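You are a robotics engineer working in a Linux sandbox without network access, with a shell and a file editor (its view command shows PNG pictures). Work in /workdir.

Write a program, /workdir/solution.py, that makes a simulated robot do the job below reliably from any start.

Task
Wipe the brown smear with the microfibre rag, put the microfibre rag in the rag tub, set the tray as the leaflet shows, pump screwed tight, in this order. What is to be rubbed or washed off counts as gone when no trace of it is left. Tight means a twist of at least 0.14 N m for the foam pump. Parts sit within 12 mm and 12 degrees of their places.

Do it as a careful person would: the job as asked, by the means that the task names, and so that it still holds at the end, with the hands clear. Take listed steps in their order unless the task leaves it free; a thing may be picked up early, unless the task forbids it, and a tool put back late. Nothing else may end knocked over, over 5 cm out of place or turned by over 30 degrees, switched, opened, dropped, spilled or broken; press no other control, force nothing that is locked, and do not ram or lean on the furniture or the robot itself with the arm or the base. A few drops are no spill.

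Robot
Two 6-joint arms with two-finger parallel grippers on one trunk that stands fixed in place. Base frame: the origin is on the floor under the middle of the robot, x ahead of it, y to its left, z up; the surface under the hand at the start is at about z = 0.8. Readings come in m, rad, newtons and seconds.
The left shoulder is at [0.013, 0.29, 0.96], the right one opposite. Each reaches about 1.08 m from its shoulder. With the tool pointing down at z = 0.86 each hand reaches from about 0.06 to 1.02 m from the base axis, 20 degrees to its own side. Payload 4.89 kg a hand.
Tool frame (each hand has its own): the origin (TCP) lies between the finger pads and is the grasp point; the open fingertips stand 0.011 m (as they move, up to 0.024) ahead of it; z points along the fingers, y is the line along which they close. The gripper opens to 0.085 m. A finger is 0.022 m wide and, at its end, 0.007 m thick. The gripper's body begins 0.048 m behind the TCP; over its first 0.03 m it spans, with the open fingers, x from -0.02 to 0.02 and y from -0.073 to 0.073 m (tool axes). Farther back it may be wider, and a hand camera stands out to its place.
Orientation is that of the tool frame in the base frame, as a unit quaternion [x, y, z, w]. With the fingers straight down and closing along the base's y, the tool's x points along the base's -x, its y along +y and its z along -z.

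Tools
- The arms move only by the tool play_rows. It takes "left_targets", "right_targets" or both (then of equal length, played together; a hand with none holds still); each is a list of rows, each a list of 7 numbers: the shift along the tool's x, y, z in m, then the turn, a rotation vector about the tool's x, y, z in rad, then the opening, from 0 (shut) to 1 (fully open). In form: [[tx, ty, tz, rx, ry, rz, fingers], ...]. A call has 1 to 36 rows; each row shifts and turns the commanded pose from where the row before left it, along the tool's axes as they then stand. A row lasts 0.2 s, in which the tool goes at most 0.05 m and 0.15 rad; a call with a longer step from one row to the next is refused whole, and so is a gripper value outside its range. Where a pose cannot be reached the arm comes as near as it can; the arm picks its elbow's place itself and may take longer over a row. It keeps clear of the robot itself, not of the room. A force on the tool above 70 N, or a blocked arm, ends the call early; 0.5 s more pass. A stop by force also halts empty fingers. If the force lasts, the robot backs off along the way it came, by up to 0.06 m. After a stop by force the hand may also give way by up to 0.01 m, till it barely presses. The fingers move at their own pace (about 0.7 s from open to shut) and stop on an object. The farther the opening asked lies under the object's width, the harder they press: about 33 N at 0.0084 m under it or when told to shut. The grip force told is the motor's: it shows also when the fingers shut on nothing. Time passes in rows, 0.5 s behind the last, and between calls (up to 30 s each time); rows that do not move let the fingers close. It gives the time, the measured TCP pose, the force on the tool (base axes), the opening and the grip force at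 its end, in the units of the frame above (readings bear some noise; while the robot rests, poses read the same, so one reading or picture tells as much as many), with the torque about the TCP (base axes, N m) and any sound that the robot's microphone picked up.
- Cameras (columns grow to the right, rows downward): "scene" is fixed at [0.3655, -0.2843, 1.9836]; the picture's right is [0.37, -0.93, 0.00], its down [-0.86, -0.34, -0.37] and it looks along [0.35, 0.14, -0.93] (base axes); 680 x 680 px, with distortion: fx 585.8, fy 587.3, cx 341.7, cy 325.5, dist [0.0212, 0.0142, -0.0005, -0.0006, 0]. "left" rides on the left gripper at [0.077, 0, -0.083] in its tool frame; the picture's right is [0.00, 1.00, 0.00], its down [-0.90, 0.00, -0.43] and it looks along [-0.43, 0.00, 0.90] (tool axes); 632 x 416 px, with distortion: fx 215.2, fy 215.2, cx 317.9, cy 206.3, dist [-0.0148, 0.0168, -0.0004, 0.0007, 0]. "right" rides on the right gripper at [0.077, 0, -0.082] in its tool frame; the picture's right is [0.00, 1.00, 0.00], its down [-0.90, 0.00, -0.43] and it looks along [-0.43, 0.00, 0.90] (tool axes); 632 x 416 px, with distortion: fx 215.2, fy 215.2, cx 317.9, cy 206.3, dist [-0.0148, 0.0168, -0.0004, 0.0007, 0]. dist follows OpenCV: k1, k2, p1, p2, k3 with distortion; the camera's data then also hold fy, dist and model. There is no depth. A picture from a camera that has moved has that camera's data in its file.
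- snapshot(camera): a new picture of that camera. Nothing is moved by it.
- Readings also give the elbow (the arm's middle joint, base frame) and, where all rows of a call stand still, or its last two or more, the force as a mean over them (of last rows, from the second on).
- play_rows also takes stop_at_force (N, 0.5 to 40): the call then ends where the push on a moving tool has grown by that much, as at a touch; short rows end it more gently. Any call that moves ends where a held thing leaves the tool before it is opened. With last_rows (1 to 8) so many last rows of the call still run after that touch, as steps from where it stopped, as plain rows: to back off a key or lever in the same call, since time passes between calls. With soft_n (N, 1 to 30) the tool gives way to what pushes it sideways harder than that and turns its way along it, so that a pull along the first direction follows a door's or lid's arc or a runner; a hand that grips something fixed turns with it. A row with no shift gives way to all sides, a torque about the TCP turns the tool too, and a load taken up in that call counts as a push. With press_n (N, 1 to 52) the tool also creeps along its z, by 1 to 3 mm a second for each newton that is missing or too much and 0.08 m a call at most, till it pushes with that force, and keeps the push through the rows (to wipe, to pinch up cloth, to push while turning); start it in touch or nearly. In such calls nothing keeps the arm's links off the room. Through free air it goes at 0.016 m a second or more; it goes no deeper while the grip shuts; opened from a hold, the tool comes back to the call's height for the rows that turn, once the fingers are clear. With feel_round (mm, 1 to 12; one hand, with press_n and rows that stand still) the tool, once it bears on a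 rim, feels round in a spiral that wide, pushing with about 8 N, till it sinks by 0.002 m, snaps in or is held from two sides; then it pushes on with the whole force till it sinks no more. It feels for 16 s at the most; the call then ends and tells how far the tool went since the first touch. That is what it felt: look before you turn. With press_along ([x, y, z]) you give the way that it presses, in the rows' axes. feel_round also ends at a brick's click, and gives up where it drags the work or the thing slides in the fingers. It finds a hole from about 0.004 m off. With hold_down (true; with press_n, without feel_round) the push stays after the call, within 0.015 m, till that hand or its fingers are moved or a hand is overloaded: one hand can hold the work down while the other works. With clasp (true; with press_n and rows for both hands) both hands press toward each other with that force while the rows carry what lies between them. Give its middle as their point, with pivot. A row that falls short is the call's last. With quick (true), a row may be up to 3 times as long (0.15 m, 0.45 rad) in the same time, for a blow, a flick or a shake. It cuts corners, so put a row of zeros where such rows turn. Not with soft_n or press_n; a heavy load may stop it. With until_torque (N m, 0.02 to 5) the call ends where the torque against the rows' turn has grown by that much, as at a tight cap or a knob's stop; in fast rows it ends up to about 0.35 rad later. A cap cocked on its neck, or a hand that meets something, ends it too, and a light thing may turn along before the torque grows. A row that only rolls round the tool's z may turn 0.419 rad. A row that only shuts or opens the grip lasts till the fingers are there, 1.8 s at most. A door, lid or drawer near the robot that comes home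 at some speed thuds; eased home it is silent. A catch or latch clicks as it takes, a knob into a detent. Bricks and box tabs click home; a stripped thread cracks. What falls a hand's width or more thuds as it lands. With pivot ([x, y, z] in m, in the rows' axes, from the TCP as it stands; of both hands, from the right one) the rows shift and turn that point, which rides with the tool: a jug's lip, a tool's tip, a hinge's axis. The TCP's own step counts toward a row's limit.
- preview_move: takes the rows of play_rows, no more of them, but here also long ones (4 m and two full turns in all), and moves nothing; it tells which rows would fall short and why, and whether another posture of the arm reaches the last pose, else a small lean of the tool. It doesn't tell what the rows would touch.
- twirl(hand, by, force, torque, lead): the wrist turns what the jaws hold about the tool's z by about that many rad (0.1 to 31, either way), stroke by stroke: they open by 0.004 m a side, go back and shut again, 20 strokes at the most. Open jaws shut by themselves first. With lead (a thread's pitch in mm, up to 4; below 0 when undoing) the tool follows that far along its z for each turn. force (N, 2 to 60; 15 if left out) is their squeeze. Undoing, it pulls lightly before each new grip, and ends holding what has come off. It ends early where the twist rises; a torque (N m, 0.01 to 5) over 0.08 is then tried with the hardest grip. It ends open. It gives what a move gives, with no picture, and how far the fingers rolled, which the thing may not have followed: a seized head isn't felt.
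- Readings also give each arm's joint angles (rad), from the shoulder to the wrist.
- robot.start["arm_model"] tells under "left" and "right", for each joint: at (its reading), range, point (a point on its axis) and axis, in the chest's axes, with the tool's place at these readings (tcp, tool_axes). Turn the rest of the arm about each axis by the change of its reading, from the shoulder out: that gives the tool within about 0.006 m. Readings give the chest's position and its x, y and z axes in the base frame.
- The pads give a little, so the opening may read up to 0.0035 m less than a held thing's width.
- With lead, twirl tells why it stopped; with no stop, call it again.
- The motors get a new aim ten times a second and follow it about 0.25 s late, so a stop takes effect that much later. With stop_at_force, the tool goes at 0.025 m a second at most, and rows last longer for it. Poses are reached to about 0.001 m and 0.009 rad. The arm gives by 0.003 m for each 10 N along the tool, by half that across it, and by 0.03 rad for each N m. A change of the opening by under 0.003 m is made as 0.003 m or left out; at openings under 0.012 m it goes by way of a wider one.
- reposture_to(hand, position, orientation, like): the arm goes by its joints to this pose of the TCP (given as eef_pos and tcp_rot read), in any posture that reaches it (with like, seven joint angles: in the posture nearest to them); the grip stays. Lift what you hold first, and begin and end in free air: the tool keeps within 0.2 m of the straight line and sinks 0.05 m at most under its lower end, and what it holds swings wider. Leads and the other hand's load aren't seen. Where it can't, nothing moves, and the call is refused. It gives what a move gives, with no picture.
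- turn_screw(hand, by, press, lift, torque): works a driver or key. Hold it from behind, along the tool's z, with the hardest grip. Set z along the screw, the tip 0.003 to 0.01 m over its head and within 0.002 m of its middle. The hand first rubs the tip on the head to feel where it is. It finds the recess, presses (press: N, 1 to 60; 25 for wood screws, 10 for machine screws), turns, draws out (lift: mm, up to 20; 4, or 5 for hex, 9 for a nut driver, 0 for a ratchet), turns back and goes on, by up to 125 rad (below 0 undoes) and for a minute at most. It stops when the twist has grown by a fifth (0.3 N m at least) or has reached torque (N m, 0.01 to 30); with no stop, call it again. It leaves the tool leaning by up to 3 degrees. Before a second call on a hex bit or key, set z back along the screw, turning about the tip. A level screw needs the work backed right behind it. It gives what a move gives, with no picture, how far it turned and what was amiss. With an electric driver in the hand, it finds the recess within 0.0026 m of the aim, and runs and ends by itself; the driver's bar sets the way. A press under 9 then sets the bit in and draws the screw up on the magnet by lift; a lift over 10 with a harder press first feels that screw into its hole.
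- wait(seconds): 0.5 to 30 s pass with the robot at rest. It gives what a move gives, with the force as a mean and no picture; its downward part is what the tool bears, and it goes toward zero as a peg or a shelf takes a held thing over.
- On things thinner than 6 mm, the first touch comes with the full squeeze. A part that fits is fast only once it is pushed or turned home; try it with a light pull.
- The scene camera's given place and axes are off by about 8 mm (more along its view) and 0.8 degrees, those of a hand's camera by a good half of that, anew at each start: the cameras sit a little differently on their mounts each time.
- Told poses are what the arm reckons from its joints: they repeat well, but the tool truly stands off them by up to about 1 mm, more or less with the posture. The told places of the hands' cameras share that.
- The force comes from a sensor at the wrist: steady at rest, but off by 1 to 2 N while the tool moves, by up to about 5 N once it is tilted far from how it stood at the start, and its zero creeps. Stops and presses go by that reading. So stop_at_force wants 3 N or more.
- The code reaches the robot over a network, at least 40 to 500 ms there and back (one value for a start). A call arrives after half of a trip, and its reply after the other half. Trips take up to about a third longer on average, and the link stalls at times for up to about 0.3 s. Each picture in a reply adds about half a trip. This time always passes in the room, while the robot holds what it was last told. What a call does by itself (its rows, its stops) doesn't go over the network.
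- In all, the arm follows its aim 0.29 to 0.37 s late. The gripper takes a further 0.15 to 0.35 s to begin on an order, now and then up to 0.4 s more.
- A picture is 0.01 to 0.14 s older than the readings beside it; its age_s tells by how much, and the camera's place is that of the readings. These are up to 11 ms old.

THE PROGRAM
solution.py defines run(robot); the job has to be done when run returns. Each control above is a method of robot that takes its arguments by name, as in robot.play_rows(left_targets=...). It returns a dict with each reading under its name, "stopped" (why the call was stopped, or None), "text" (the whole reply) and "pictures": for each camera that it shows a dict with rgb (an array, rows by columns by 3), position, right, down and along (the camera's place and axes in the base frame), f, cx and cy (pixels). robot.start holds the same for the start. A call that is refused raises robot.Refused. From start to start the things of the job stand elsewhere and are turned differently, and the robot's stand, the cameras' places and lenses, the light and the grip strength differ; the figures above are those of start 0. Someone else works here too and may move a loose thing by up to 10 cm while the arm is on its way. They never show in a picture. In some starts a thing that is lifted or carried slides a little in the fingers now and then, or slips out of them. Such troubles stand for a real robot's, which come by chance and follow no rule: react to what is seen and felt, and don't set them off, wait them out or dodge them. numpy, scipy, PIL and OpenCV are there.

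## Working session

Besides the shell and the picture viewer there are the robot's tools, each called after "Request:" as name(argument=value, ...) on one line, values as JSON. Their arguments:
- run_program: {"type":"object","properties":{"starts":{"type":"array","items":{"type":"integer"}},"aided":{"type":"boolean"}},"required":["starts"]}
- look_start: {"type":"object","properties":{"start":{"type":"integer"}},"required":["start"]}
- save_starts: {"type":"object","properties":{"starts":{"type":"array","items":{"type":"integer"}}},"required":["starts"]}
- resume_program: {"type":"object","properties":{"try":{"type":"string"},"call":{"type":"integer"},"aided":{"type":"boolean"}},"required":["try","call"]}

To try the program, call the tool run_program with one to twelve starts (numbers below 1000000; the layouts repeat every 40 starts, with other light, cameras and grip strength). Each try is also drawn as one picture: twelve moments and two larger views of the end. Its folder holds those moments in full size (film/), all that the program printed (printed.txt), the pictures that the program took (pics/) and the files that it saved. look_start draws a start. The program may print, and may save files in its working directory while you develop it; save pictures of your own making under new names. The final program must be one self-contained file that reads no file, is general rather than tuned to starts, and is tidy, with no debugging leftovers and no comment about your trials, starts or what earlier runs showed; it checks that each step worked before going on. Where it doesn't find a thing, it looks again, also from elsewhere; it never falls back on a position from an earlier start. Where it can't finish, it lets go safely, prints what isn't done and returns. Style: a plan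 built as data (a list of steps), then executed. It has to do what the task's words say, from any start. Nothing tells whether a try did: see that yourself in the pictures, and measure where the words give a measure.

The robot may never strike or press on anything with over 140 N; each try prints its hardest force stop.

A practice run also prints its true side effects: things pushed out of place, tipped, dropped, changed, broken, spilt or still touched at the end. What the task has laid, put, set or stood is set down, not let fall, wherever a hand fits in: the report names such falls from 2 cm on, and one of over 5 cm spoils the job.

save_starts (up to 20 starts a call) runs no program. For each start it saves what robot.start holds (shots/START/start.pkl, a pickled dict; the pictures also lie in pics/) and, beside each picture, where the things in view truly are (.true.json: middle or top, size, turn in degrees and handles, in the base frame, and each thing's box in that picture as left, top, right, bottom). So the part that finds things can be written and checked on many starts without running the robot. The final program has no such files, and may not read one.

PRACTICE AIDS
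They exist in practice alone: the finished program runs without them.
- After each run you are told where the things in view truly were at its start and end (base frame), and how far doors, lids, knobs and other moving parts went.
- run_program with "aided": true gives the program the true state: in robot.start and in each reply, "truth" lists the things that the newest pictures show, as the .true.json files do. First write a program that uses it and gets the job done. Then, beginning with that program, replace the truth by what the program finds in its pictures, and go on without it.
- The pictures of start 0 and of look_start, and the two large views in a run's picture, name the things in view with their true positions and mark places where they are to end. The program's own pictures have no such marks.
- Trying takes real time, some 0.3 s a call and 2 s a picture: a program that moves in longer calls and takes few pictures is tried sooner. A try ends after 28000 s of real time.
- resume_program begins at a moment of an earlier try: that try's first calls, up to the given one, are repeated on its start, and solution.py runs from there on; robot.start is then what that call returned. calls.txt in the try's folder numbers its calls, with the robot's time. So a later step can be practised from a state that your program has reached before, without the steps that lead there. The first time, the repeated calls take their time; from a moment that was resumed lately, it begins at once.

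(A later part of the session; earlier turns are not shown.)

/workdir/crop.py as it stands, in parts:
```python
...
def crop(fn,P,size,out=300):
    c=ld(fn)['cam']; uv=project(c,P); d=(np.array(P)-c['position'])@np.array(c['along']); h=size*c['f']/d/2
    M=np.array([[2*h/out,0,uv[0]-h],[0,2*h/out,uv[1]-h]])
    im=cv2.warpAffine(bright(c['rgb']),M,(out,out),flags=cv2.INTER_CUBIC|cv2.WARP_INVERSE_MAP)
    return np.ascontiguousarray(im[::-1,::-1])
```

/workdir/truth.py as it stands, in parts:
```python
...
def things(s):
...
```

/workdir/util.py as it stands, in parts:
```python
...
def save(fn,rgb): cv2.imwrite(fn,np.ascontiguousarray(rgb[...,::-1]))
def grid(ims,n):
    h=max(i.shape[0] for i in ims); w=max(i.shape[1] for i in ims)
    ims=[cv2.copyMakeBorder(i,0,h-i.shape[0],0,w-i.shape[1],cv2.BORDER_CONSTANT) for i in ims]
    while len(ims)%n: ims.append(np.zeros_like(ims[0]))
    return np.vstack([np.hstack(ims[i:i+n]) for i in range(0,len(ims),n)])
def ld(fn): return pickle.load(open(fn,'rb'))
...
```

```bash
cd /workdir; cat dev.py kin.py base.py t6.py t4.py
```

```text
"""load src/*.py into one namespace + truth helpers"""
import glob,pickle,sys,os,types,numpy as np
def source(upto='z',root='/workdir/src'): return ''.join(open(f).read() for f in sorted(glob.glob(root+'/*.py')) if os.path.basename(f)[0]<=upto)
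def core(upto='z'):
    m=types.ModuleType('core'); sys.modules['core']=m
    for f in sorted(glob.glob('/workdir/src/*.py')):
        if os.path.basename(f)[0]<=upto: exec(compile(open(f).read(),f,'exec'),m.__dict__)
    return m
KIND={'guest tray':'tray','tub':'tub','foam wash bottle':'bottle','miniature block':'block','body lotion miniature':'orange','mouth rinse miniature':'blue','face gel miniature':'pink','tooth glass':'glass','glass cover':'cover','china dish':'dish','guest soap':'soap','foam pump':'pump'}
def true_pose(C,t):
    k=KIND[t['name']]; yaw=np.radians(t['yaw'])
    if k=='tub': return C.shift(t['top'][0],t['top'][1],t['top'][2]-.004)@C.spin('z',yaw+np.pi/2)
    m=C.MODELS[k]
    if k=='pump':
        tl=np.radians(t['tilt'])
        if t['tilt']<30: R=C.spin('z',yaw-np.pi/2)
        elif t['tilt']<86: R=C.spin('z',yaw-np.pi/2)@C.spin('y',tl)
        else: R=C.spin('z',yaw)@C.spin('x',tl)
        return C.pose(t['centre'])@R@C.shift(-.008,0,-.0825)
    return C.pose(t['centre'])@C.spin('z',yaw+np.pi/2)@C.shift(z=-t['size'][2]/2)
def true_things(C,s):
    import truth
    out=[]
    for n,ts in truth.things(s%40).items():
        if n in KIND:
            for t in ts: out.append((KIND[n],true_pose(C,t)))
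    return out
np.set_printoptions(precision=4,suppress=True,linewidth=170)
def toolpose(C,st,h): return C.pose(st[h+'_eef_pos'],C.Rotation.from_quat(st[h+'_tcp_rot']).as_rotvec())
def views(C,d,names,cams=None):
    from util import ld
    cams={} if cams is None else cams; out=[]
    for n in names:
        e=ld(f'{d}/{n}.pkl'); st=e['st']
        h=min(('left','right'),key=lambda h:np.linalg.norm(np.array(st[h+'_eef_pos'])-e['cam']['position']))
        T=toolpose(C,st,h)
        if h not in cams: cams[h]=C.Camera(e['cam'],T)
        v=C.View(cams[h],e['cam'],T); v.hand=h; v.truth=e.get('truth'); v.width=st[h+'_width']; v.name=n; out.append(v)
    return out,cams
SHOW=dict(counter=(215,205,170),smear=(150,100,0),glass=(0,255,255),murk=(0,150,200),rag=(110,140,90),purple=(150,0,200),brown=(70,45,30),white=(255,255,255),card=(230,200,255),steel=(130,130,140),black=(20,20,20),yellow=(255,230,0),label=(200,220,80),green=(0,130,0),leaf=(120,255,0),mint=(100,255,180),tube=(190,255,190),teal=(0,90,90),blue=(0,60,255),pink=(255,60,160),orange=(255,130,0),wood=(170,80,40),hole=(90,0,0))
def classmap(v): return np.clip(sum(v.chances[k][...,None]/255.*np.array(c) for k,c in SHOW.items()),0,255).astype(np.uint8)
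import numpy as np
from scipy.spatial.transform import Rotation as Rot
DOWN=np.diag([-1.,1,-1]); UP=np.array([0,0,1.])
def rz(a): return Rot.from_rotvec([0,0,a]).as_matrix()
def ry(a): return Rot.from_rotvec([0,a,0]).as_matrix()
def rx(a): return Rot.from_rotvec([a,0,0]).as_matrix()
SIDE={'left':-1,'right':1}
def ik(h,p,R):
    s=SIDE[h]; w=p-0.2421*R[:,2]-np.array([0.06,-s*0.42,0.96]); rr=np.hypot(w[0],w[1])
    if rr<0.2: return None
    a=np.arctan2(w[1],w[0])-s*np.arcsin(0.134/rr)
    M=rz(-a)@R@DOWN
    phi=np.arcsin(-M[1,2]); psi=np.arctan2(M[0,2],M[2,2]); rho=-np.arctan2(M[1,0],M[1,1])
    x=np.sqrt(rr*rr-0.134**2)-0.1*np.cos(psi); z=w[2]+0.1*np.sin(psi)
    c=(x*x+z*z-0.425**2-0.392**2)/(2*0.425*0.392)
    if c>0.995: return None
    q3=np.arccos(c); q2=np.arctan2(x,z)-np.arctan2(0.392*np.sin(q3),0.425+0.392*c)
    return np.array([a,q2,q3,psi,phi,rho])
def fk(h,q):
    s=SIDE[h]; a,q2,q3,psi,phi,rho=q
    R=rz(a)@ry(psi)@rx(phi)@DOWN@rz(rho)
    w=np.array([0.425*np.sin(q2)+0.392*np.sin(q2+q3)+0.1*np.cos(psi),s*0.134,0.425*np.cos(q2)+0.392*np.cos(q2+q3)-0.1*np.sin(psi)])
    return np.array([0.06,-s*0.42,0.96])+rz(a)@w+0.2421*R[:,2],R
import numpy as np, cv2, pickle, os, time
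from scipy.spatial.transform import Rotation as Rot
DOWN=np.diag([-1.,1,-1])
def rz(a): return Rot.from_rotvec([0,0,a]).as_matrix()
def ry(a): return Rot.from_rotvec([0,a,0]).as_matrix()
def rx(a): return Rot.from_rotvec([a,0,0]).as_matrix()
def tool(yaw=0,tilt=0,roll=0):
    return rz(np.radians(yaw))@ry(-np.radians(tilt))@DOWN@rz(np.radians(roll))
class R:
    def __init__(s,robot):
        s.r=robot; s.st=dict(robot.start); s.n=0
        s.open={h:min(1,s.st[h+'_width']/0.085) for h in('left','right')}
    def upd(s,o):
        s.st.update(o); return o
    def pose(s,h): return np.array(s.st[h+'_eef_pos']),Rot.from_quat(s.st[h+'_tcp_rot']).as_matrix()
    def rows(s,h,ways,step=0.04,ang=0.13):
        p,Rm=s.pose(h); rows=[]
        for (q,Q) in ways:
            q=np.array(q,float); Q=Rm if Q is None else Q
            rv=Rot.from_matrix(Rm.T@Q).as_rotvec()
            n=max(1,int(np.ceil(max(np.linalg.norm(q-p)/step,np.linalg.norm(rv)/ang))))
            for i in range(n):
                Ri=Rm@Rot.from_rotvec(rv*i/n).as_matrix()
                rows.append([*(Ri.T@(q-p)/n),*(rv/n),s.open[h]])
            p,Rm=q,Q
        return [[float(x) for x in r] for r in rows]
    def go(s,h,p,Q=None,step=0.04,ang=0.13,**kw):
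        return s.path(h,[(p,Q)],step,ang,**kw)
    def path(s,h,ways,step=0.04,ang=0.13,**kw):
        rows=s.rows(h,ways,step,ang)
        for i in range(0,len(rows),36):
            o=s.upd(s.r.play_rows(**{h+'_targets':rows[i:i+36]},**kw))
            if o['stopped']: print('stopped',o['stopped']); break
        return o
    def grip(s,h,w,**kw):
        s.open[h]=float(np.clip(w/0.085,0,1))
        return s.upd(s.r.play_rows(**{h+'_targets':[[0,0,0,0,0,0,s.open[h]]]},**kw))
    def snap(s,cam,name=None):
        o=s.upd(s.r.snapshot(camera=cam)); c=o['pictures'][cam]
        if name:
            pickle.dump(dict(cam=dict(c),truth=o.get('truth'),st={k:v for k,v in s.st.items() if k not in('pictures',)}),open(name+'.pkl','wb'))
        return c
    def say(s,h,tag=''):
        st=s.st; print(tag,'t',st['time'],h,st[h+'_eef_pos'],'F',st[h+'_contact_force'],'T',st[h+'_ft_torque'],'w',st[h+'_width'],st[h+'_grasp_force'])
def look_from(campos,yaw,pitch):
    """tool pose with the camera at campos looking pitch degrees from straight down"""
    Q=tool(yaw,pitch-25.5)
    return np.array(campos)-Q@np.array([0.077,0,-0.083]),Q
import sys; sys.path.insert(0,'/workdir')
from kin import ik,fk
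def jgo(r,h,p,Q,**kw):
    q0=ik(h,*r.pose(h)); q1=ik(h,np.array(p,float),Q)
    n=int(np.ceil(max(np.linalg.norm(np.array(p)-r.pose(h)[0])/0.03,np.abs(q1-q0).max()/0.1)))+1
    return r.path(h,[fk(h,q0+(q1-q0)*(i+1)/n) for i in range(n)],0.049,0.149,**kw)
def tr(r,name,k=0): return [t for t in r.st['truth'] if t['name']==name][k]
def tail(o): print('   ',o['stopped'],[l for l in o['text'].split('\n') if not l.startswith(('left_','right_','chest','time','truth','left joints','right joints'))])
np.set_printoptions(precision=4,suppress=True,linewidth=160)
import dev,time,pickle,sys; from util import *
import t4; C=t4.C; cal=pickle.load(open('cal2.pkl','rb'))
def find(vs,k,found,rests=None):
    m=C.MODELS[k]
    rivals=[(C.MODELS[j],W) for j,W in found if j in('leaflet',) or (j==k) or (j=='tub' and k in('blue','dish'))]
    ev=[C.Evidence(v,m,C.covered(v,rivals,2)) for v in vs]
    rests=m.rests if k=='pump' else m.rests[:1]
    P=np.concatenate([C.proposals(e,rests,.8,100) for e in ev])
    ok=lambda P:(P[:,0,3]>.3)&(P[:,0,3]<1.15)&(P[:,1,3]>-.85)&(P[:,1,3]<.55)
    P=P[ok(P)]
    W,sc=C.climb(ev,P,C.FLAT,ok)
    if k=='pump':
        W,sc=C.climb(ev,W[None],C.FREE,ok,.7,8)
        W,q=C.fitted(vs,m,W,[.005,.005,.005,.1,.1,.1])
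    else: W,q=C.fitted(vs,m,W,[.01,.01,1e-5,1e-5,1e-5,.2 if m.symmetry else 1e-5])
    return W,sc,q,C.scores(ev,W[None])[1][0]
ims=[]
for s in (eval(sys.argv[1]) if len(sys.argv)>1 else t4.S):
    vs,cams=dev.views(C,f'runs/013_start{s}','L0 R0 L1 L2 R1 R2 R3 L4'.split())
    for h in cams: cams[h].mount=cal[s][h]
    tt=dev.true_things(C,s); found=[]; line=[]; t=time.time()
    for k in 'leaflet tray tub stand bottle pump dish soap block orange blue pink glass glass cover cover'.split():
        W,sc,q,sight=find(vs,k,found); found.append((k,W)); m=C.MODELS[k]
        c=C.apply(W,m.centre[None])[0]; ts=[T for j,T in tt if j==k]
        if ts:
            T=min(ts,key=lambda T:np.linalg.norm(T[:3,3]-W[:3,3])); d=(c-C.apply(T,m.centre[None])[0])*1000
            a=np.degrees(C.wrap(C.heading(W[:3,0])-C.heading(T[:3,0]),2*np.pi/max(m.symmetry,1))) if m.symmetry else 0
            line.append(f'{k} {d[0]:.1f},{d[1]:.1f}'+(f',{a:.0f}d' if m.symmetry else '')+f' ({sc:.2f} {q:.2f})')
        else: line.append(f'{k} {c[0]:.3f},{c[1]:.3f},{np.degrees(C.heading(W[:3,0])):.0f} ({sc:.2f} {q:.2f})')
    print(s,round(time.time()-t,1),'|'.join(line))
    if len(ims)<4: ims+=[t4.over(v,[(C.MODELS[k],W) for k,W in found])[:620] for v in vs if v.name in('R2','L1')]
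save('v/a.png',grid(ims,1))
import dev,time,pickle; from util import *
C=dev.core('d'); S=(0,2,3,5,12,17,21,22,27,29,32,39)
NOM=C.shift(.077,0,-.0822)@C.spin('y',-np.radians(25.47))@C.spin('z',np.pi/2)
def over(v,placed,k=2,reach=3):
    im=cv2.resize(np.clip(v.colour*150,0,255).astype(np.uint8),None,fx=k,fy=k,interpolation=cv2.INTER_CUBIC)
    for m,W in placed:
        P,g,gap,tr=C.edge_gaps(v,m,W,reach)
        for a,b,t in zip(v.project(P),gap,tr): cv2.circle(im,tuple(((a+.5)*k-.5).round().clip(-9,9999).astype(int)),1,(0,0,255) if t<.2 else (0,255,0) if abs(b)<.5 else (255,0,0),-1)
    return im
if __name__=='__main__':
    out={}; ims=[]; D=[]
    for s in S:
        vs,cams=dev.views(C,f'runs/013_start{s}','L0 R0 L1 L2 L3 L4 R1 R2 R3 R4'.split())
        T0=[T for k,T in dev.true_things(C,s) if k=='tray'][0]; t=time.time(); tools=[v.tool for v in vs]
        T=C.calibrate(vs,T0); d=[np.r_[(C.inverse(NOM)@c.mount)[:3,3],C.turn_of(C.inverse(NOM)@c.mount)]*1000 for c in cams.values()]; D+=d
        g=[C.edge_gaps(v,C.OPEN_PADS,v.tool,2) for v in vs]
        print(s,round(time.time()-t,1),((T-T0)[:2,3]*1000).round(1),np.round(d,1).ravel(),'pad',np.median(np.concatenate([abs(e[2][e[3]>.3]) for e in g])).round(2),'stray',(np.std([(v.tool-t)[:3,3] for v,t in zip(vs,tools)])*1000).round(2))
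        out[s]={h:c.mount for h,c in cams.items()}
        if s in(0,12): ims+=[over(v,[(C.OPEN_PADS,v.tool)],4)[900:1400,500:2050] for v in vs[:2]]
    print(np.mean(D,0),np.std(D,0)/24**.5); pickle.dump(out,open('cal2.pkl','wb')); save('v/a.png',grid(ims,1))
```

```bash
cd /workdir; cat util.py truth.py solution.py mont.py crop.py; ls runs; ls runs/013_start0 runs/012_start0; cat shots/0/pics/000_scene.true.json | head -60
```

```text
import numpy as np, cv2, pickle
def load(s): return pickle.load(open(f'/workdir/shots/{s}/start.pkl','rb'))
def project(cam,P):
    P=np.asarray(P,float); d=P-np.asarray(cam['position'])
    z=d@np.asarray(cam['along']); x=d@np.asarray(cam['right'])/z; y=d@np.asarray(cam['down'])/z
    k1,k2,p1,p2,k3=cam.get('dist',[0]*5); r2=x*x+y*y
    g=1+k1*r2+k2*r2*r2+k3*r2**3
    xd=x*g+2*p1*x*y+p2*(r2+2*x*x); yd=y*g+p1*(r2+2*y*y)+2*p2*x*y
    return np.stack([cam['f']*xd+cam['cx'],cam.get('fy',cam['f'])*yd+cam['cy']],-1)
def ortho(cam,x0,x1,y0,y1,z,res):
    xs=np.arange(x1,x0,-res); ys=np.arange(y1,y0,-res)
    X,Y=np.meshgrid(xs,ys,indexing='ij')
    uv=project(cam,np.stack([X,Y,np.full_like(X,z)],-1)).astype(np.float32)
    return cv2.remap(cam['rgb'],uv[...,0],uv[...,1],cv2.INTER_CUBIC)
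def save(fn,rgb): cv2.imwrite(fn,np.ascontiguousarray(rgb[...,::-1]))
def grid(ims,n):
    h=max(i.shape[0] for i in ims); w=max(i.shape[1] for i in ims)
    ims=[cv2.copyMakeBorder(i,0,h-i.shape[0],0,w-i.shape[1],cv2.BORDER_CONSTANT) for i in ims]
    while len(ims)%n: ims.append(np.zeros_like(ims[0]))
    return np.vstack([np.hstack(ims[i:i+n]) for i in range(0,len(ims),n)])
def ld(fn): return pickle.load(open(fn,'rb'))
def ray(cam,uv):
    K=np.array([[cam['f'],0,cam['cx']],[0,cam.get('fy',cam['f']),cam['cy']],[0,0,1.]])
    n=cv2.undistortPoints(np.array(uv,float).reshape(-1,1,2),K,np.array(cam['dist'],float)).reshape(-1,2)
    d=n[:,:1]*cam['right']+n[:,1:]*cam['down']+cam['along']
    return (d/np.linalg.norm(d,axis=1,keepdims=True)).squeeze()
def onz(cam,uv,z):
    d=ray(cam,uv); return cam['position']+d*((z-cam['position'][2])/d[...,2])[...,None]
def tri(obs):
    A=np.zeros((3,3)); b=np.zeros(3)
    for c,uv in obs:
        d=ray(c,uv); M=np.eye(3)-np.outer(d,d); A+=M; b+=M@c['position']
    return np.linalg.solve(A,b)
def bright(im):
    return np.clip(im*(230/np.percentile(im,99)),0,255).astype(np.uint8)
import json,pickle,numpy as np
def things(s):
    out={}
    seen=[]
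    for c in ('scene','right','left'):
        d=json.load(open(f'shots/{s}/pics/000_{c}.true.json'))
        for t in d['things']:
            key=(t['name'],tuple(t.get('centre',t.get('top'))))
            if key in seen: continue
            seen.append(key); out.setdefault(t['name'],[]).append(t)
    return out
import numpy as np, cv2, pickle, os, time
from scipy.spatial.transform import Rotation as Rot
DOWN=np.diag([-1.,1,-1])
def rz(a): return Rot.from_rotvec([0,0,a]).as_matrix()
def ry(a): return Rot.from_rotvec([0,a,0]).as_matrix()
def rx(a): return Rot.from_rotvec([a,0,0]).as_matrix()
def tool(yaw=0,tilt=0,roll=0):
    return rz(np.radians(yaw))@ry(-np.radians(tilt))@DOWN@rz(np.radians(roll))
class R:
    def __init__(s,robot):
        s.r=robot; s.st=dict(robot.start); s.n=0
        s.open={h:min(1,s.st[h+'_width']/0.085) for h in('left','right')}
    def upd(s,o):
        s.st.update(o); return o
    def pose(s,h): return np.array(s.st[h+'_eef_pos']),Rot.from_quat(s.st[h+'_tcp_rot']).as_matrix()
    def rows(s,h,ways,step=0.04,ang=0.13):
        p,Rm=s.pose(h); rows=[]
        for (q,Q) in ways:
            q=np.array(q,float); Q=Rm if Q is None else Q
            rv=Rot.from_matrix(Rm.T@Q).as_rotvec()
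            n=max(1,int(np.ceil(max(np.linalg.norm(q-p)/step,np.linalg.norm(rv)/ang))))
            for i in range(n):
                Ri=Rm@Rot.from_rotvec(rv*i/n).as_matrix()
                rows.append([*(Ri.T@(q-p)/n),*(rv/n),s.open[h]])
            p,Rm=q,Q
        return [[float(x) for x in r] for r in rows]
    def go(s,h,p,Q=None,step=0.04,ang=0.13,**kw):
        return s.path(h,[(p,Q)],step,ang,**kw)
    def path(s,h,ways,step=0.04,ang=0.13,**kw):
        rows=s.rows(h,ways,step,ang)
        for i in range(0,len(rows),36):
            o=s.upd(s.r.play_rows(**{h+'_targets':rows[i:i+36]},**kw))
            if o['stopped']: print('stopped',o['stopped']); break
        return o
    def grip(s,h,w,**kw):
        s.open[h]=float(np.clip(w/0.085,0,1))
        return s.upd(s.r.play_rows(**{h+'_targets':[[0,0,0,0,0,0,s.open[h]]]},**kw))
    def snap(s,cam,name=None):
        o=s.upd(s.r.snapshot(camera=cam)); c=o['pictures'][cam]
        if name:
            pickle.dump(dict(cam=dict(c),truth=o.get('truth'),st={k:v for k,v in s.st.items() if k not in('pictures',)}),open(name+'.pkl','wb'))
        return c
    def say(s,h,tag=''):
        st=s.st; print(tag,'t',st['time'],h,st[h+'_eef_pos'],'F',st[h+'_contact_force'],'T',st[h+'_ft_torque'],'w',st[h+'_width'],st[h+'_grasp_force'])
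def look_from(campos,yaw,pitch):
    """tool pose with the camera at campos looking pitch degrees from straight down"""
    Q=tool(yaw,pitch-25.5)
    return np.array(campos)-Q@np.array([0.077,0,-0.083]),Q
import sys; sys.path.insert(0,'/workdir')
from kin import ik,fk
def jgo(r,h,p,Q,**kw):
    q0=ik(h,*r.pose(h)); q1=ik(h,np.array(p,float),Q)
    n=int(np.ceil(max(np.linalg.norm(np.array(p)-r.pose(h)[0])/0.03,np.abs(q1-q0).max()/0.1)))+1
    return r.path(h,[fk(h,q0+(q1-q0)*(i+1)/n) for i in range(n)],0.049,0.149,**kw)
def tr(r,name,k=0): return [t for t in r.st['truth'] if t['name']==name][k]
def tail(o): print('   ',o['stopped'],[l for l in o['text'].split('\n') if not l.startswith(('left_','right_','chest','time','truth','left joints','right joints'))])
np.set_printoptions(precision=4,suppress=True,linewidth=160)
def run(robot):
    r=R(robot); t0=time.time(); L='left'; H='right'
    tray=np.array(tr(r,'guest tray')['centre'])
    def aim(yaw,pitch,d):
        Q=tool(yaw,pitch-25.5); v=Q@np.array([-0.43,0,0.9])+0.3*Q@np.array([0.9,0,0.43]); v/=np.linalg.norm(v)
        return look_from(tray-d*v,yaw,pitch)
    jgo(r,L,*look_from([0.42,0.25,1.22],0,18)); r.snap(L,'L0')
    for i,v in enumerate([look_from([0.45,-0.45,1.22],0,18),look_from([0.70,-0.58,1.2],0,40),look_from([0.68,-0.22,1.2],-10,38),aim(-70,25,0.32),aim(80,35,0.32)]):
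        jgo(r,H,*v); r.snap(H,f'R{i}')
    jgo(r,H,[0.45,-0.5,1.15],tool())
    for i,v in enumerate([look_from([0.68,0.27,1.2],5,40),look_from([0.66,0.02,1.2],10,38),aim(70,25,0.32),aim(-80,35,0.32)]):
        jgo(r,L,*v); r.snap(L,f'L{i+1}')
    print(round(time.time()-t0),round(t0)%100000)
import sys
from util import *
names=sys.argv[1].split(','); starts=sys.argv[2].split(','); n=int(sys.argv[3]); pre=sys.argv[4] if len(sys.argv)>4 else '013'
ims=[]
for s in starts:
    for nm in names:
        im=ld(f'runs/{pre}_start{s}/{nm}.pkl')['cam']['rgb'][:300].copy()
        cv2.putText(im,f'{s} {nm}',(5,20),0,0.6,(255,255,0),2); ims.append(im)
save('v/a.png',grid(ims,n))
import sys
from util import *
def crop(fn,P,size,out=300):
    c=ld(fn)['cam']; uv=project(c,P); d=(np.array(P)-c['position'])@np.array(c['along']); h=size*c['f']/d/2
    M=np.array([[2*h/out,0,uv[0]-h],[0,2*h/out,uv[1]-h]])
    im=cv2.warpAffine(bright(c['rgb']),M,(out,out),flags=cv2.INTER_CUBIC|cv2.WARP_INVERSE_MAP)
    return np.ascontiguousarray(im[::-1,::-1])
003_start0
004_start0
005_start0
006_start0
007_start0
008_start0
009_start0
010_start0
011_start0
012_start0
013_start0
013_start12
013_start17
013_start2
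013_start21
013_start22
013_start27
013_start29
013_start3
013_start32
013_start39
013_start5
runs/012_start0:
block0.pkl
block1.pkl
block2.pkl
calls.txt
cover0.pkl
cover1.pkl
cover2.pkl
dish0.pkl
dish1.pkl
dish2.pkl
film
film.png
glass0.pkl
glass1.pkl
glass2.pkl
miniature0.pkl
miniature1.pkl
miniature2.pkl
pics
printed.txt
soap0.pkl
soap1.pkl
soap2.pkl
solution.py
top.pkl

runs/013_start0:
L0.pkl
L1.pkl
L2.pkl
L3.pkl
L4.pkl
R0.pkl
R1.pkl
R2.pkl
R3.pkl
R4.pkl
calls.txt
film
film.png
pics
printed.txt
solution.py
{"time_s": 0.0, "things": [{"name": "microfibre rag", "centre": [0.696, -0.151, 0.807], "corners": [[0.805, -0.185, 0.806], [0.786, -0.089, 0.805], [0.589, -0.116, 0.805], [0.605, -0.214, 0.805]], "top_z": 0.815, "own_corners": [[0.589, -0.116, 0.805], [0.586, -0.128, 0.808], [0.782, -0.091, 0.807], [0.786, -0.089, 0.805]], "lies_open": 0.53, "box": [310, 320, 379, 416]}, {"name": "brown smear", "centre": [0.678, 0.135, 0.8], "size": [0.17, 0.105, 0.001], "yaw": -90.0, "tilt": 0, "foot_top_z": [0.8, 0.801], "box": [184, 303, 254, 362]}, {"name": "tub", "top": [0.733, 0.368, 0.804], "size": [0.134, 0.214], "yaw": -75.0}, {"name": "guest tray", "centre": [0.7, -0.151, 0.812], "size": [0.308, 0.308, 0.024], "yaw": -89.0, "tilt": 0, "foot_top_z": [0.8, 0.824], "box": [271, 296, 409, 439]}, {"name": "foam wash bottle", "centre": [0.959, -0.454, 0.862], "size": [0.054, 0.054, 0.125], "yaw": -127.0, "tilt": 0, "foot_top_z": [0.8, 0.925], "box": [508, 280, 547, 322]}, {"name": "miniature block", "centre": [0.699, -0.393, 0.812], "size": [0.125, 0.042, 0.024], "yaw": -114.0, "tilt": 0, "foot_top_z": [0.8, 0.824], "box": [430, 379, 489, 440]}, {"name": "body lotion miniature", "centre": [1.042, -0.546, 0.841], "size": [0.027, 0.027, 0.082], "yaw": -170.0, "tilt": 0, "foot_top_z":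 [0.8, 0.882], "box": [565, 272, 591, 299]}, {"name": "mouth rinse miniature", "centre": [0.891, -0.455, 0.841], "size": [0.027, 0.027, 0.082], "yaw": 96.0, "tilt": 0, "foot_top_z": [0.8, 0.882], "box": [506, 320, 528, 345]}, {"name": "face gel miniature", "centre": [0.521, -0.405, 0.841], "size": [0.027, 0.027, 0.082], "yaw": 45.0, "tilt": 0, "foot_top_z": [0.8, 0.882]}, {"name": "tooth glass", "centre": [0.884, 0.131, 0.843], "size": [0.052, 0.052, 0.085], "yaw": -58.0, "tilt": 0, "foot_top_z": [0.8, 0.885], "box": [243, 221, 271, 259]}, {"name": "glass cover", "centre": [0.793, 0.135, 0.808], "size": [0.058, 0.058, 0.016], "yaw": -66.0, "tilt": 0, "foot_top_z": [0.8, 0.816], "box": [227, 268, 255, 295]}, {"name": "tooth glass", "centre": [0.99, 0.126, 0.843], "size": [0.052, 0.052, 0.085], "yaw": 9.0, "tilt": 0, "foot_top_z": [0.8, 0.885], "box": [266, 182, 291, 221]}, {"name": "glass cover", "centre": [0.687, 0.145, 0.808], "size": [0.058, 0.058, 0.016], "yaw": -147.0, "tilt": 0, "foot_top_z": [0.8, 0.816], "box": [201, 309, 230, 336]}, {"name": "china dish", "centre": [0.696, -0.541, 0.808], "size": [0.078, 0.055, 0.016], "yaw": 92.0, "tilt": 0, "foot_top_z": [0.8, 0.816], "box": [506, 419, 550, 457]}, {"name": "guest soap", "centre": [0.724, -0.677, 0.811], "size": [0.06, 0.038, 0.022], "yaw": 68.0, "tilt": 0, "foot_top_z": [0.8, 0.822], "box": [582, 435, 618, 469]}, {"name": "foam pump", "centre": [0.802, -0.525, 0.811], "size": [0.037, 0.053, 0.165], "yaw": -30.0, "tilt": 78, "foot_top_z": [0.768, 0.853], "box": [505, 358, 571, 421]}]}
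```

View /workdir/start0/pics/000_scene.png

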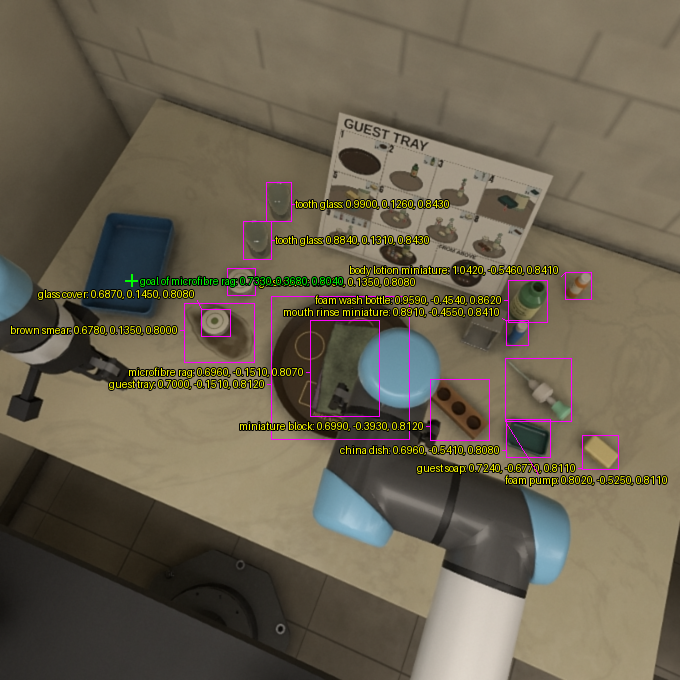

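```bash
cd /workdir; python mont.py L0,R0,L1,R1,L2,R2 0 2; cp v/a.png v/b.png; tail -40 runs/013_start0/printed.txt; cat runs/012_start0/calls.txt | head -20
```

```text
51 96677
1 2.7 s play_rows
2 6.2 s play_rows
3 7.3 s play_rows
4 8.7 s play_rows
5 9.7 s play_rows
6 11.9 s play_rows
7 14.5 s play_rows
8 15.8 s play_rows
9 16.9 s play_rows
10 20.4 s play_rows
11 21.6 s play_rows
12 22.9 s play_rows
13 23.8 s play_rows
14 26.7 s play_rows
15 29.3 s play_rows
16 30.6 s play_rows
17 31.7 s play_rows
18 36.7 s play_rows
19 36.8 s snapshot
20 38.0 s play_rows
```

View /workdir/v/b.png

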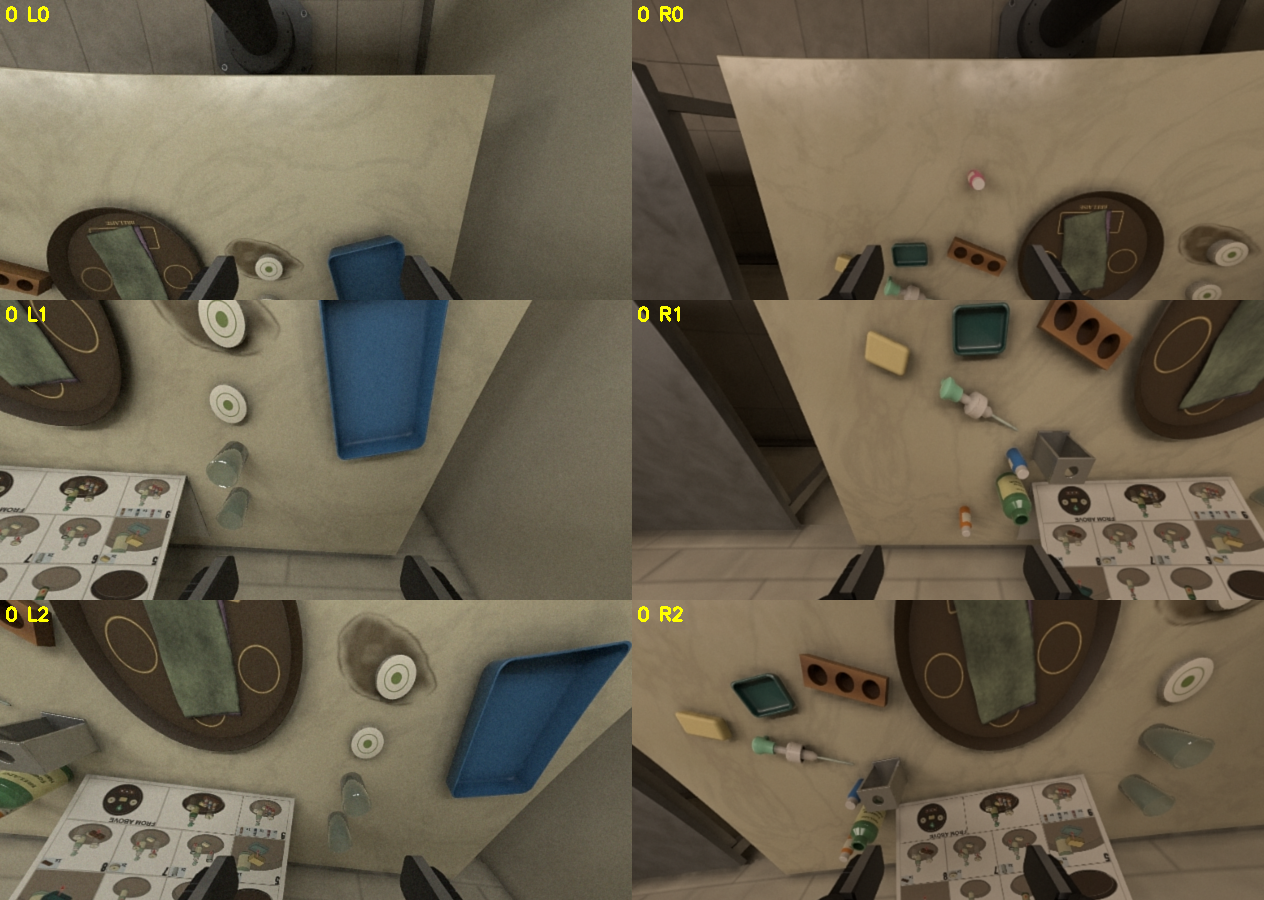

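```bash
cd /workdir; df -h . | tail -1; ls runs/013_start0/pics | head -5; du -sh runs/013_start0/pics; cat > t8.py <<'E'
import truth,numpy as np
from util import *
from crop import crop
print(sorted({truth.things(s)['brown smear'][0]['yaw'] for s in range(40)}))
for s in range(40):
    T=truth.things(s)
    print(s,[ (n,t['tilt']) for n,ts in T.items() for t in ts if t.get('tilt',0)>1], end=' ')
ims=[]
for s in (2,12,17,22,21,27):
    P=truth.things(s)['foam pump'][0]['centre']
    for n in ('R1','R2'): ims.append(crop(f'runs/013_start{s}/{n}.pkl',P,.28,310))
save('v/a.png',grid(ims,4))
E
python t8.py
```

```text
/dev/vda        252G  2.0G   80G   3% /
000_left.json
000_left.png
000_right.json
000_right.png
000_scene.json
4.7M	runs/013_start0/pics
[-90.0]
0 [('foam pump', 78)] 1 [('foam pump', 78)] 2 [('foam pump', 90)] 3 [('foam pump', 93)] 4 [('foam pump', 78)] 5 [('foam pump', 78)] 6 [('foam pump', 78)] 7 [('foam pump', 78)] 8 [('foam pump', 78)] 9 [('foam pump', 78)] 10 [('foam pump', 78)] 11 [('foam pump', 78)] 12 [('foam pump', 6)] 13 [('foam pump', 78)] 14 [('foam pump', 78)] 15 [('foam pump', 93)] 16 [('foam pump', 78)] 17 [('foam pump', 96)] 18 [('foam pump', 93)] 19 [('foam pump', 78)] 20 [('foam pump', 78)] 21 [('foam pump', 93)] 22 [('foam pump', 99)] 23 [('foam pump', 78)] 24 [('foam pump', 78)] 25 [('foam pump', 93)] 26 [('foam pump', 83)] 27 [('foam pump', 93)] 28 [('foam pump', 93)] 29 [('foam pump', 78)] 30 [('foam pump', 78)] 31 [('foam pump', 93)] 32 [('foam pump', 93)] 33 [('foam pump', 78)] 34 [('foam pump', 78)] 35 [('foam pump', 78)] 36 [('foam pump', 78)] 37 [('foam pump', 78)] 38 [('foam pump', 78)] 39 [('foam pump', 93)] 
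```

View /workdir/v/a.png

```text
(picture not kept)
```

```bash
cd /workdir; cat > t8.py <<'E'
import truth,numpy as np
from util import *
from crop import crop
ims=[]
for s in (0,5,3,29,32,39):
    t=truth.things(s)['foam wash bottle'][0]; P=t['centre']
    for n in ('R1','R2'):
        im=crop(f'runs/013_start{s}/{n}.pkl',P,.17,200); c=ld(f'runs/013_start{s}/{n}.pkl')['cam']['position']
        az=np.degrees(np.arctan2(c[1]-P[1],c[0]-P[0])); cv2.putText(im,f"{s} {(az-t['yaw']+180)%360-180:.0f}",(3,15),0,.5,(255,0,0),2); ims.append(im)
a=grid(ims,6)
c=ld('runs/013_start0/R2.pkl')['cam']
import glob; print(glob.glob('runs/003_start0/*.pkl'),glob.glob('runs/004_start0/*.pkl'), glob.glob('v/*'))
save('v/a.png',a)
E
python t8.py; cat runs/010_start0/solution.py | tail -70; cat runs/010_start0/printed.txt | tail -40
```

```text
['runs/003_start0/scene.pkl', 'runs/003_start0/tray.pkl', 'runs/003_start0/leaf1.pkl', 'runs/003_start0/leaf0.pkl', 'runs/003_start0/right.pkl'] ['runs/004_start0/leaf6.pkl', 'runs/004_start0/stand0.pkl', 'runs/004_start0/leaf2.pkl', 'runs/004_start0/leaf1.pkl', 'runs/004_start0/leaf4.pkl', 'runs/004_start0/leaf5.pkl', 'runs/004_start0/leaf0.pkl', 'runs/004_start0/pump0.pkl', 'runs/004_start0/leaf3.pkl'] ['v/m0.png', 'v/leaf.png', 'v/a.png', 'v/m1.png', 'v/b.png']
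def rz(a): return Rot.from_rotvec([0,0,a]).as_matrix()
def ry(a): return Rot.from_rotvec([0,a,0]).as_matrix()
def rx(a): return Rot.from_rotvec([a,0,0]).as_matrix()
def tool(yaw=0,tilt=0,roll=0):
    return rz(np.radians(yaw))@ry(-np.radians(tilt))@DOWN@rz(np.radians(roll))
class R:
    def __init__(s,robot):
        s.r=robot; s.st=dict(robot.start); s.n=0
        s.open={h:min(1,s.st[h+'_width']/0.085) for h in('left','right')}
    def upd(s,o):
        s.st.update(o); return o
    def pose(s,h): return np.array(s.st[h+'_eef_pos']),Rot.from_quat(s.st[h+'_tcp_rot']).as_matrix()
    def rows(s,h,ways,step=0.04,ang=0.13):
        p,Rm=s.pose(h); rows=[]
        for (q,Q) in ways:
            q=np.array(q,float); Q=Rm if Q is None else Q
            rv=Rot.from_matrix(Rm.T@Q).as_rotvec()
            n=max(1,int(np.ceil(max(np.linalg.norm(q-p)/step,np.linalg.norm(rv)/ang))))
            for i in range(n):
                Ri=Rm@Rot.from_rotvec(rv*i/n).as_matrix()
                rows.append([*(Ri.T@(q-p)/n),*(rv/n),s.open[h]])
            p,Rm=q,Q
        return [[float(x) for x in r] for r in rows]
    def go(s,h,p,Q=None,step=0.04,ang=0.13,**kw):
        return s.path(h,[(p,Q)],step,ang,**kw)
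    def path(s,h,ways,step=0.04,ang=0.13,**kw):
        rows=s.rows(h,ways,step,ang)
        for i in range(0,len(rows),36):
            o=s.upd(s.r.play_rows(**{h+'_targets':rows[i:i+36]},**kw))
            if o['stopped']: print('stopped',o['stopped']); break
        return o
    def grip(s,h,w,**kw):
        s.open[h]=float(np.clip(w/0.085,0,1))
        return s.upd(s.r.play_rows(**{h+'_targets':[[0,0,0,0,0,0,s.open[h]]]},**kw))
    def snap(s,cam,name=None):
        o=s.upd(s.r.snapshot(camera=cam)); c=o['pictures'][cam]
        if name:
            pickle.dump(dict(cam=dict(c),truth=o.get('truth'),st={k:v for k,v in s.st.items() if k not in('pictures',)}),open(name+'.pkl','wb'))
        return c
    def say(s,h,tag=''):
        st=s.st; print(tag,'t',st['time'],h,st[h+'_eef_pos'],'F',st[h+'_contact_force'],'T',st[h+'_ft_torque'],'w',st[h+'_width'],st[h+'_grasp_force'])
def look_from(campos,yaw,pitch):
    """tool pose with the camera at campos looking pitch degrees from straight down"""
    Q=tool(yaw,pitch-25.5)
    return np.array(campos)-Q@np.array([0.077,0,-0.083]),Q
import sys; sys.path.insert(0,'/workdir')
from kin import ik,fk
def jgo(r,h,p,Q,**kw):
    q0=ik(h,*r.pose(h)); q1=ik(h,np.array(p,float),Q)
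    n=int(np.ceil(max(np.linalg.norm(np.array(p)-r.pose(h)[0])/0.03,np.abs(q1-q0).max()/0.1)))+1
    return r.path(h,[fk(h,q0+(q1-q0)*(i+1)/n) for i in range(n)],0.049,0.149,**kw)
def tr(r,name,k=0): return [t for t in r.st['truth'] if t['name']==name][k]
def tail(o): print('   ',o['stopped'],[l for l in o['text'].split('\n') if not l.startswith(('left_','right_','chest','time','truth','left joints','right joints'))])
np.set_printoptions(precision=4,suppress=True,linewidth=160)
def run(robot):
    r=R(robot); t0=time.time(); L='left'; H='right'; r.open[H]=0
    def rep(tag):
        r.snap('scene'); a,b=tr(r,'foam pump'),tr(r,'foam wash bottle'); r.say(H,tag); print('    L',r.st['left_contact_force'],r.st['left_ft_torque'],'rho',round(ik(H,*r.pose(H))[5],3),'pump',a['yaw'],a['foot_top_z'],'bottle',b['centre'],b['yaw'],b['tilt'])
        return a,b
    r.grip(H,0.085); r.go(H,r.pose(H)[0]+[0,0,0.03]); p,Q=r.pose(H)
    Q=Q@rz(-np.pi); p[:2]=[0.794,-0.147]
    jgo(r,H,p,Q); a,b=rep('back')
    QL=tool(-55,55); c=np.array([0.794,-0.147,0.858])-0.006*QL[:,2]
    jgo(r,L,c-0.09*QL[:,2],QL); o=r.go(L,c); tail(o); r.say(L); print(c); r.grip(L,0); r.say(L); rep('held')
    p[2]=0.943; r.go(H,p); r.grip(H,0); rep('grip'); r.snap('scene','two'); r.snap(L,'twol'); r.snap(H,'twor')
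    print(robot.preview_move(right_targets=[[0,0,0,0,0,0.3,0]]*12)['text'])
    print(robot.preview_move(right_targets=[[0,0,0,0,0,-0.3,0]]*7)['text'])
    for k in range(14):
        o=r.upd(robot.play_rows(right_targets=[[0,0,0,0,0,0.05,0]]*2+[[0,0,0,0,0,0,0]]*3)); tail(o); rep('more')
    print('t',time.time()-t0)
    None []
more t 287.9 right [0.7947, -0.1463, 0.944] F [2.9, -0.9, 4.0] T [0.09, -0.09, 0.46] w 0.0364 31.1
    L [-3.5, 0.1, -1.0] [-0.13, -0.08, -0.41] rho -0.563 pump -38.0 [0.821, 0.987] bottle [0.793, -0.148, 0.867] -85.0 0
    None []
more t 289.8 right [0.7947, -0.1462, 0.944] F [3.2, -1.9, 4.4] T [0.06, -0.03, 0.69] w 0.0364 29.8
    L [-3.7, 0.2, -1.0] [-0.19, -0.07, -0.6] rho -0.469 pump -38.0 [0.821, 0.987] bottle [0.793, -0.148, 0.867] -86.0 0
    None []
more t 291.8 right [0.7951, -0.1462, 0.9441] F [4.4, -2.5, 2.9] T [-0.01, -0.18, 0.85] w 0.0364 31.8
    L [-5.0, 1.9, -1.0] [-0.21, -0.02, -0.82] rho -0.377 pump -40.0 [0.821, 0.987] bottle [0.793, -0.148, 0.867] -88.0 0
    None []
more t 293.7 right [0.795, -0.1468, 0.944] F [4.5, -2.3, 3.2] T [-0.13, -0.16, 0.77] w 0.0367 32.0
    L [-4.7, 2.2, -0.8] [-0.11, -0.05, -0.76] rho -0.28 pump -40.0 [0.821, 0.987] bottle [0.793, -0.148, 0.867] -88.0 0
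    None []
more t 295.6 right [0.7952, -0.1469, 0.9438] F [4.4, -3.2, 3.5] T [-0.05, -0.1, 0.65] w 0.0367 32.4
    L [-4.7, 2.5, -1.0] [-0.2, -0.04, -0.6] rho -0.173 pump -40.0 [0.821, 0.987] bottle [0.794, -0.148, 0.867] -88.0 0
    None []
more t 297.5 right [0.7941, -0.1473, 0.9436] F [2.4, -3.6, 4.5] T [-0.11, 0.09, 0.86] w 0.0367 32.5
    L [-4.3, 2.6, -1.1] [-0.11, -0.12, -0.77] rho -0.079 pump -41.0 [0.821, 0.987] bottle [0.794, -0.148, 0.867] -88.0 1
    None []
more t 299.4 right [0.7937, -0.147, 0.9436] F [3.0, -2.2, 4.5] T [-0.05, 0.3, 0.33] w 0.0367 33.0
    L [-4.1, 0.9, -0.9] [-0.08, -0.17, -0.28] rho 0.037 pump -47.0 [0.821, 0.987] bottle [0.793, -0.147, 0.867] -94.0 0
    None []
more t 301.4 right [0.7932, -0.1462, 0.9435] F [1.9, 1.0, 1.9] T [0.12, 0.19, 0.4] w 0.0367 32.0
    L [-1.2, -1.7, 0.0] [-0.01, -0.32, -0.39] rho 0.135 pump -53.0 [0.821, 0.986] bottle [0.793, -0.146, 0.866] -100.0 0
    None []
more t 303.3 right [0.7933, -0.1462, 0.9435] F [0.6, -1.0, 2.6] T [0.24, 0.31, 0.92] w 0.0367 32.9
    L [-1.9, 0.9, -1.2] [-0.3, 0.03, -0.84] rho 0.222 pump -57.0 [0.821, 0.986] bottle [0.793, -0.146, 0.867] -105.0 0
    None []
more t 305.2 right [0.7934, -0.1474, 0.9436] F [1.6, -2.4, 5.1] T [0.06, 0.23, 1.07] w 0.0372 33.1
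    L [-2.7, 2.0, -1.0] [-0.11, 0.01, -1.02] rho 0.312 pump -62.0 [0.821, 0.987] bottle [0.793, -0.147, 0.867] -109.0 1
    None []
more t 307.1 right [0.794, -0.148, 0.944] F [2.8, -2.8, 4.2] T [-0.07, 0.07, 0.51] w 0.0372 33.1
    L [-4.6, 2.7, -1.2] [-0.14, -0.03, -0.43] rho 0.436 pump -68.0 [0.821, 0.987] bottle [0.794, -0.149, 0.867] -116.0 1
    None []
more t 309.1 right [0.7936, -0.1472, 0.944] F [1.4, -1.3, 4.8] T [-0.03, 0.11, 0.36] w 0.0372 32.9
    L [-1.4, -1.0, -0.5] [-0.13, -0.05, -0.34] rho 0.534 pump -74.0 [0.821, 0.987] bottle [0.794, -0.148, 0.867] -122.0 1
    None []
more t 311.0 right [0.793, -0.1461, 0.9439] F [0.2, 0.2, 5.0] T [0.17, 0.24, 0.28] w 0.0372 32.4
    L [-0.8, -2.7, -0.7] [-0.18, -0.13, -0.18] rho 0.634 pump -80.0 [0.821, 0.987] bottle [0.793, -0.146, 0.867] -128.0 1
t 111.12625622749329
```

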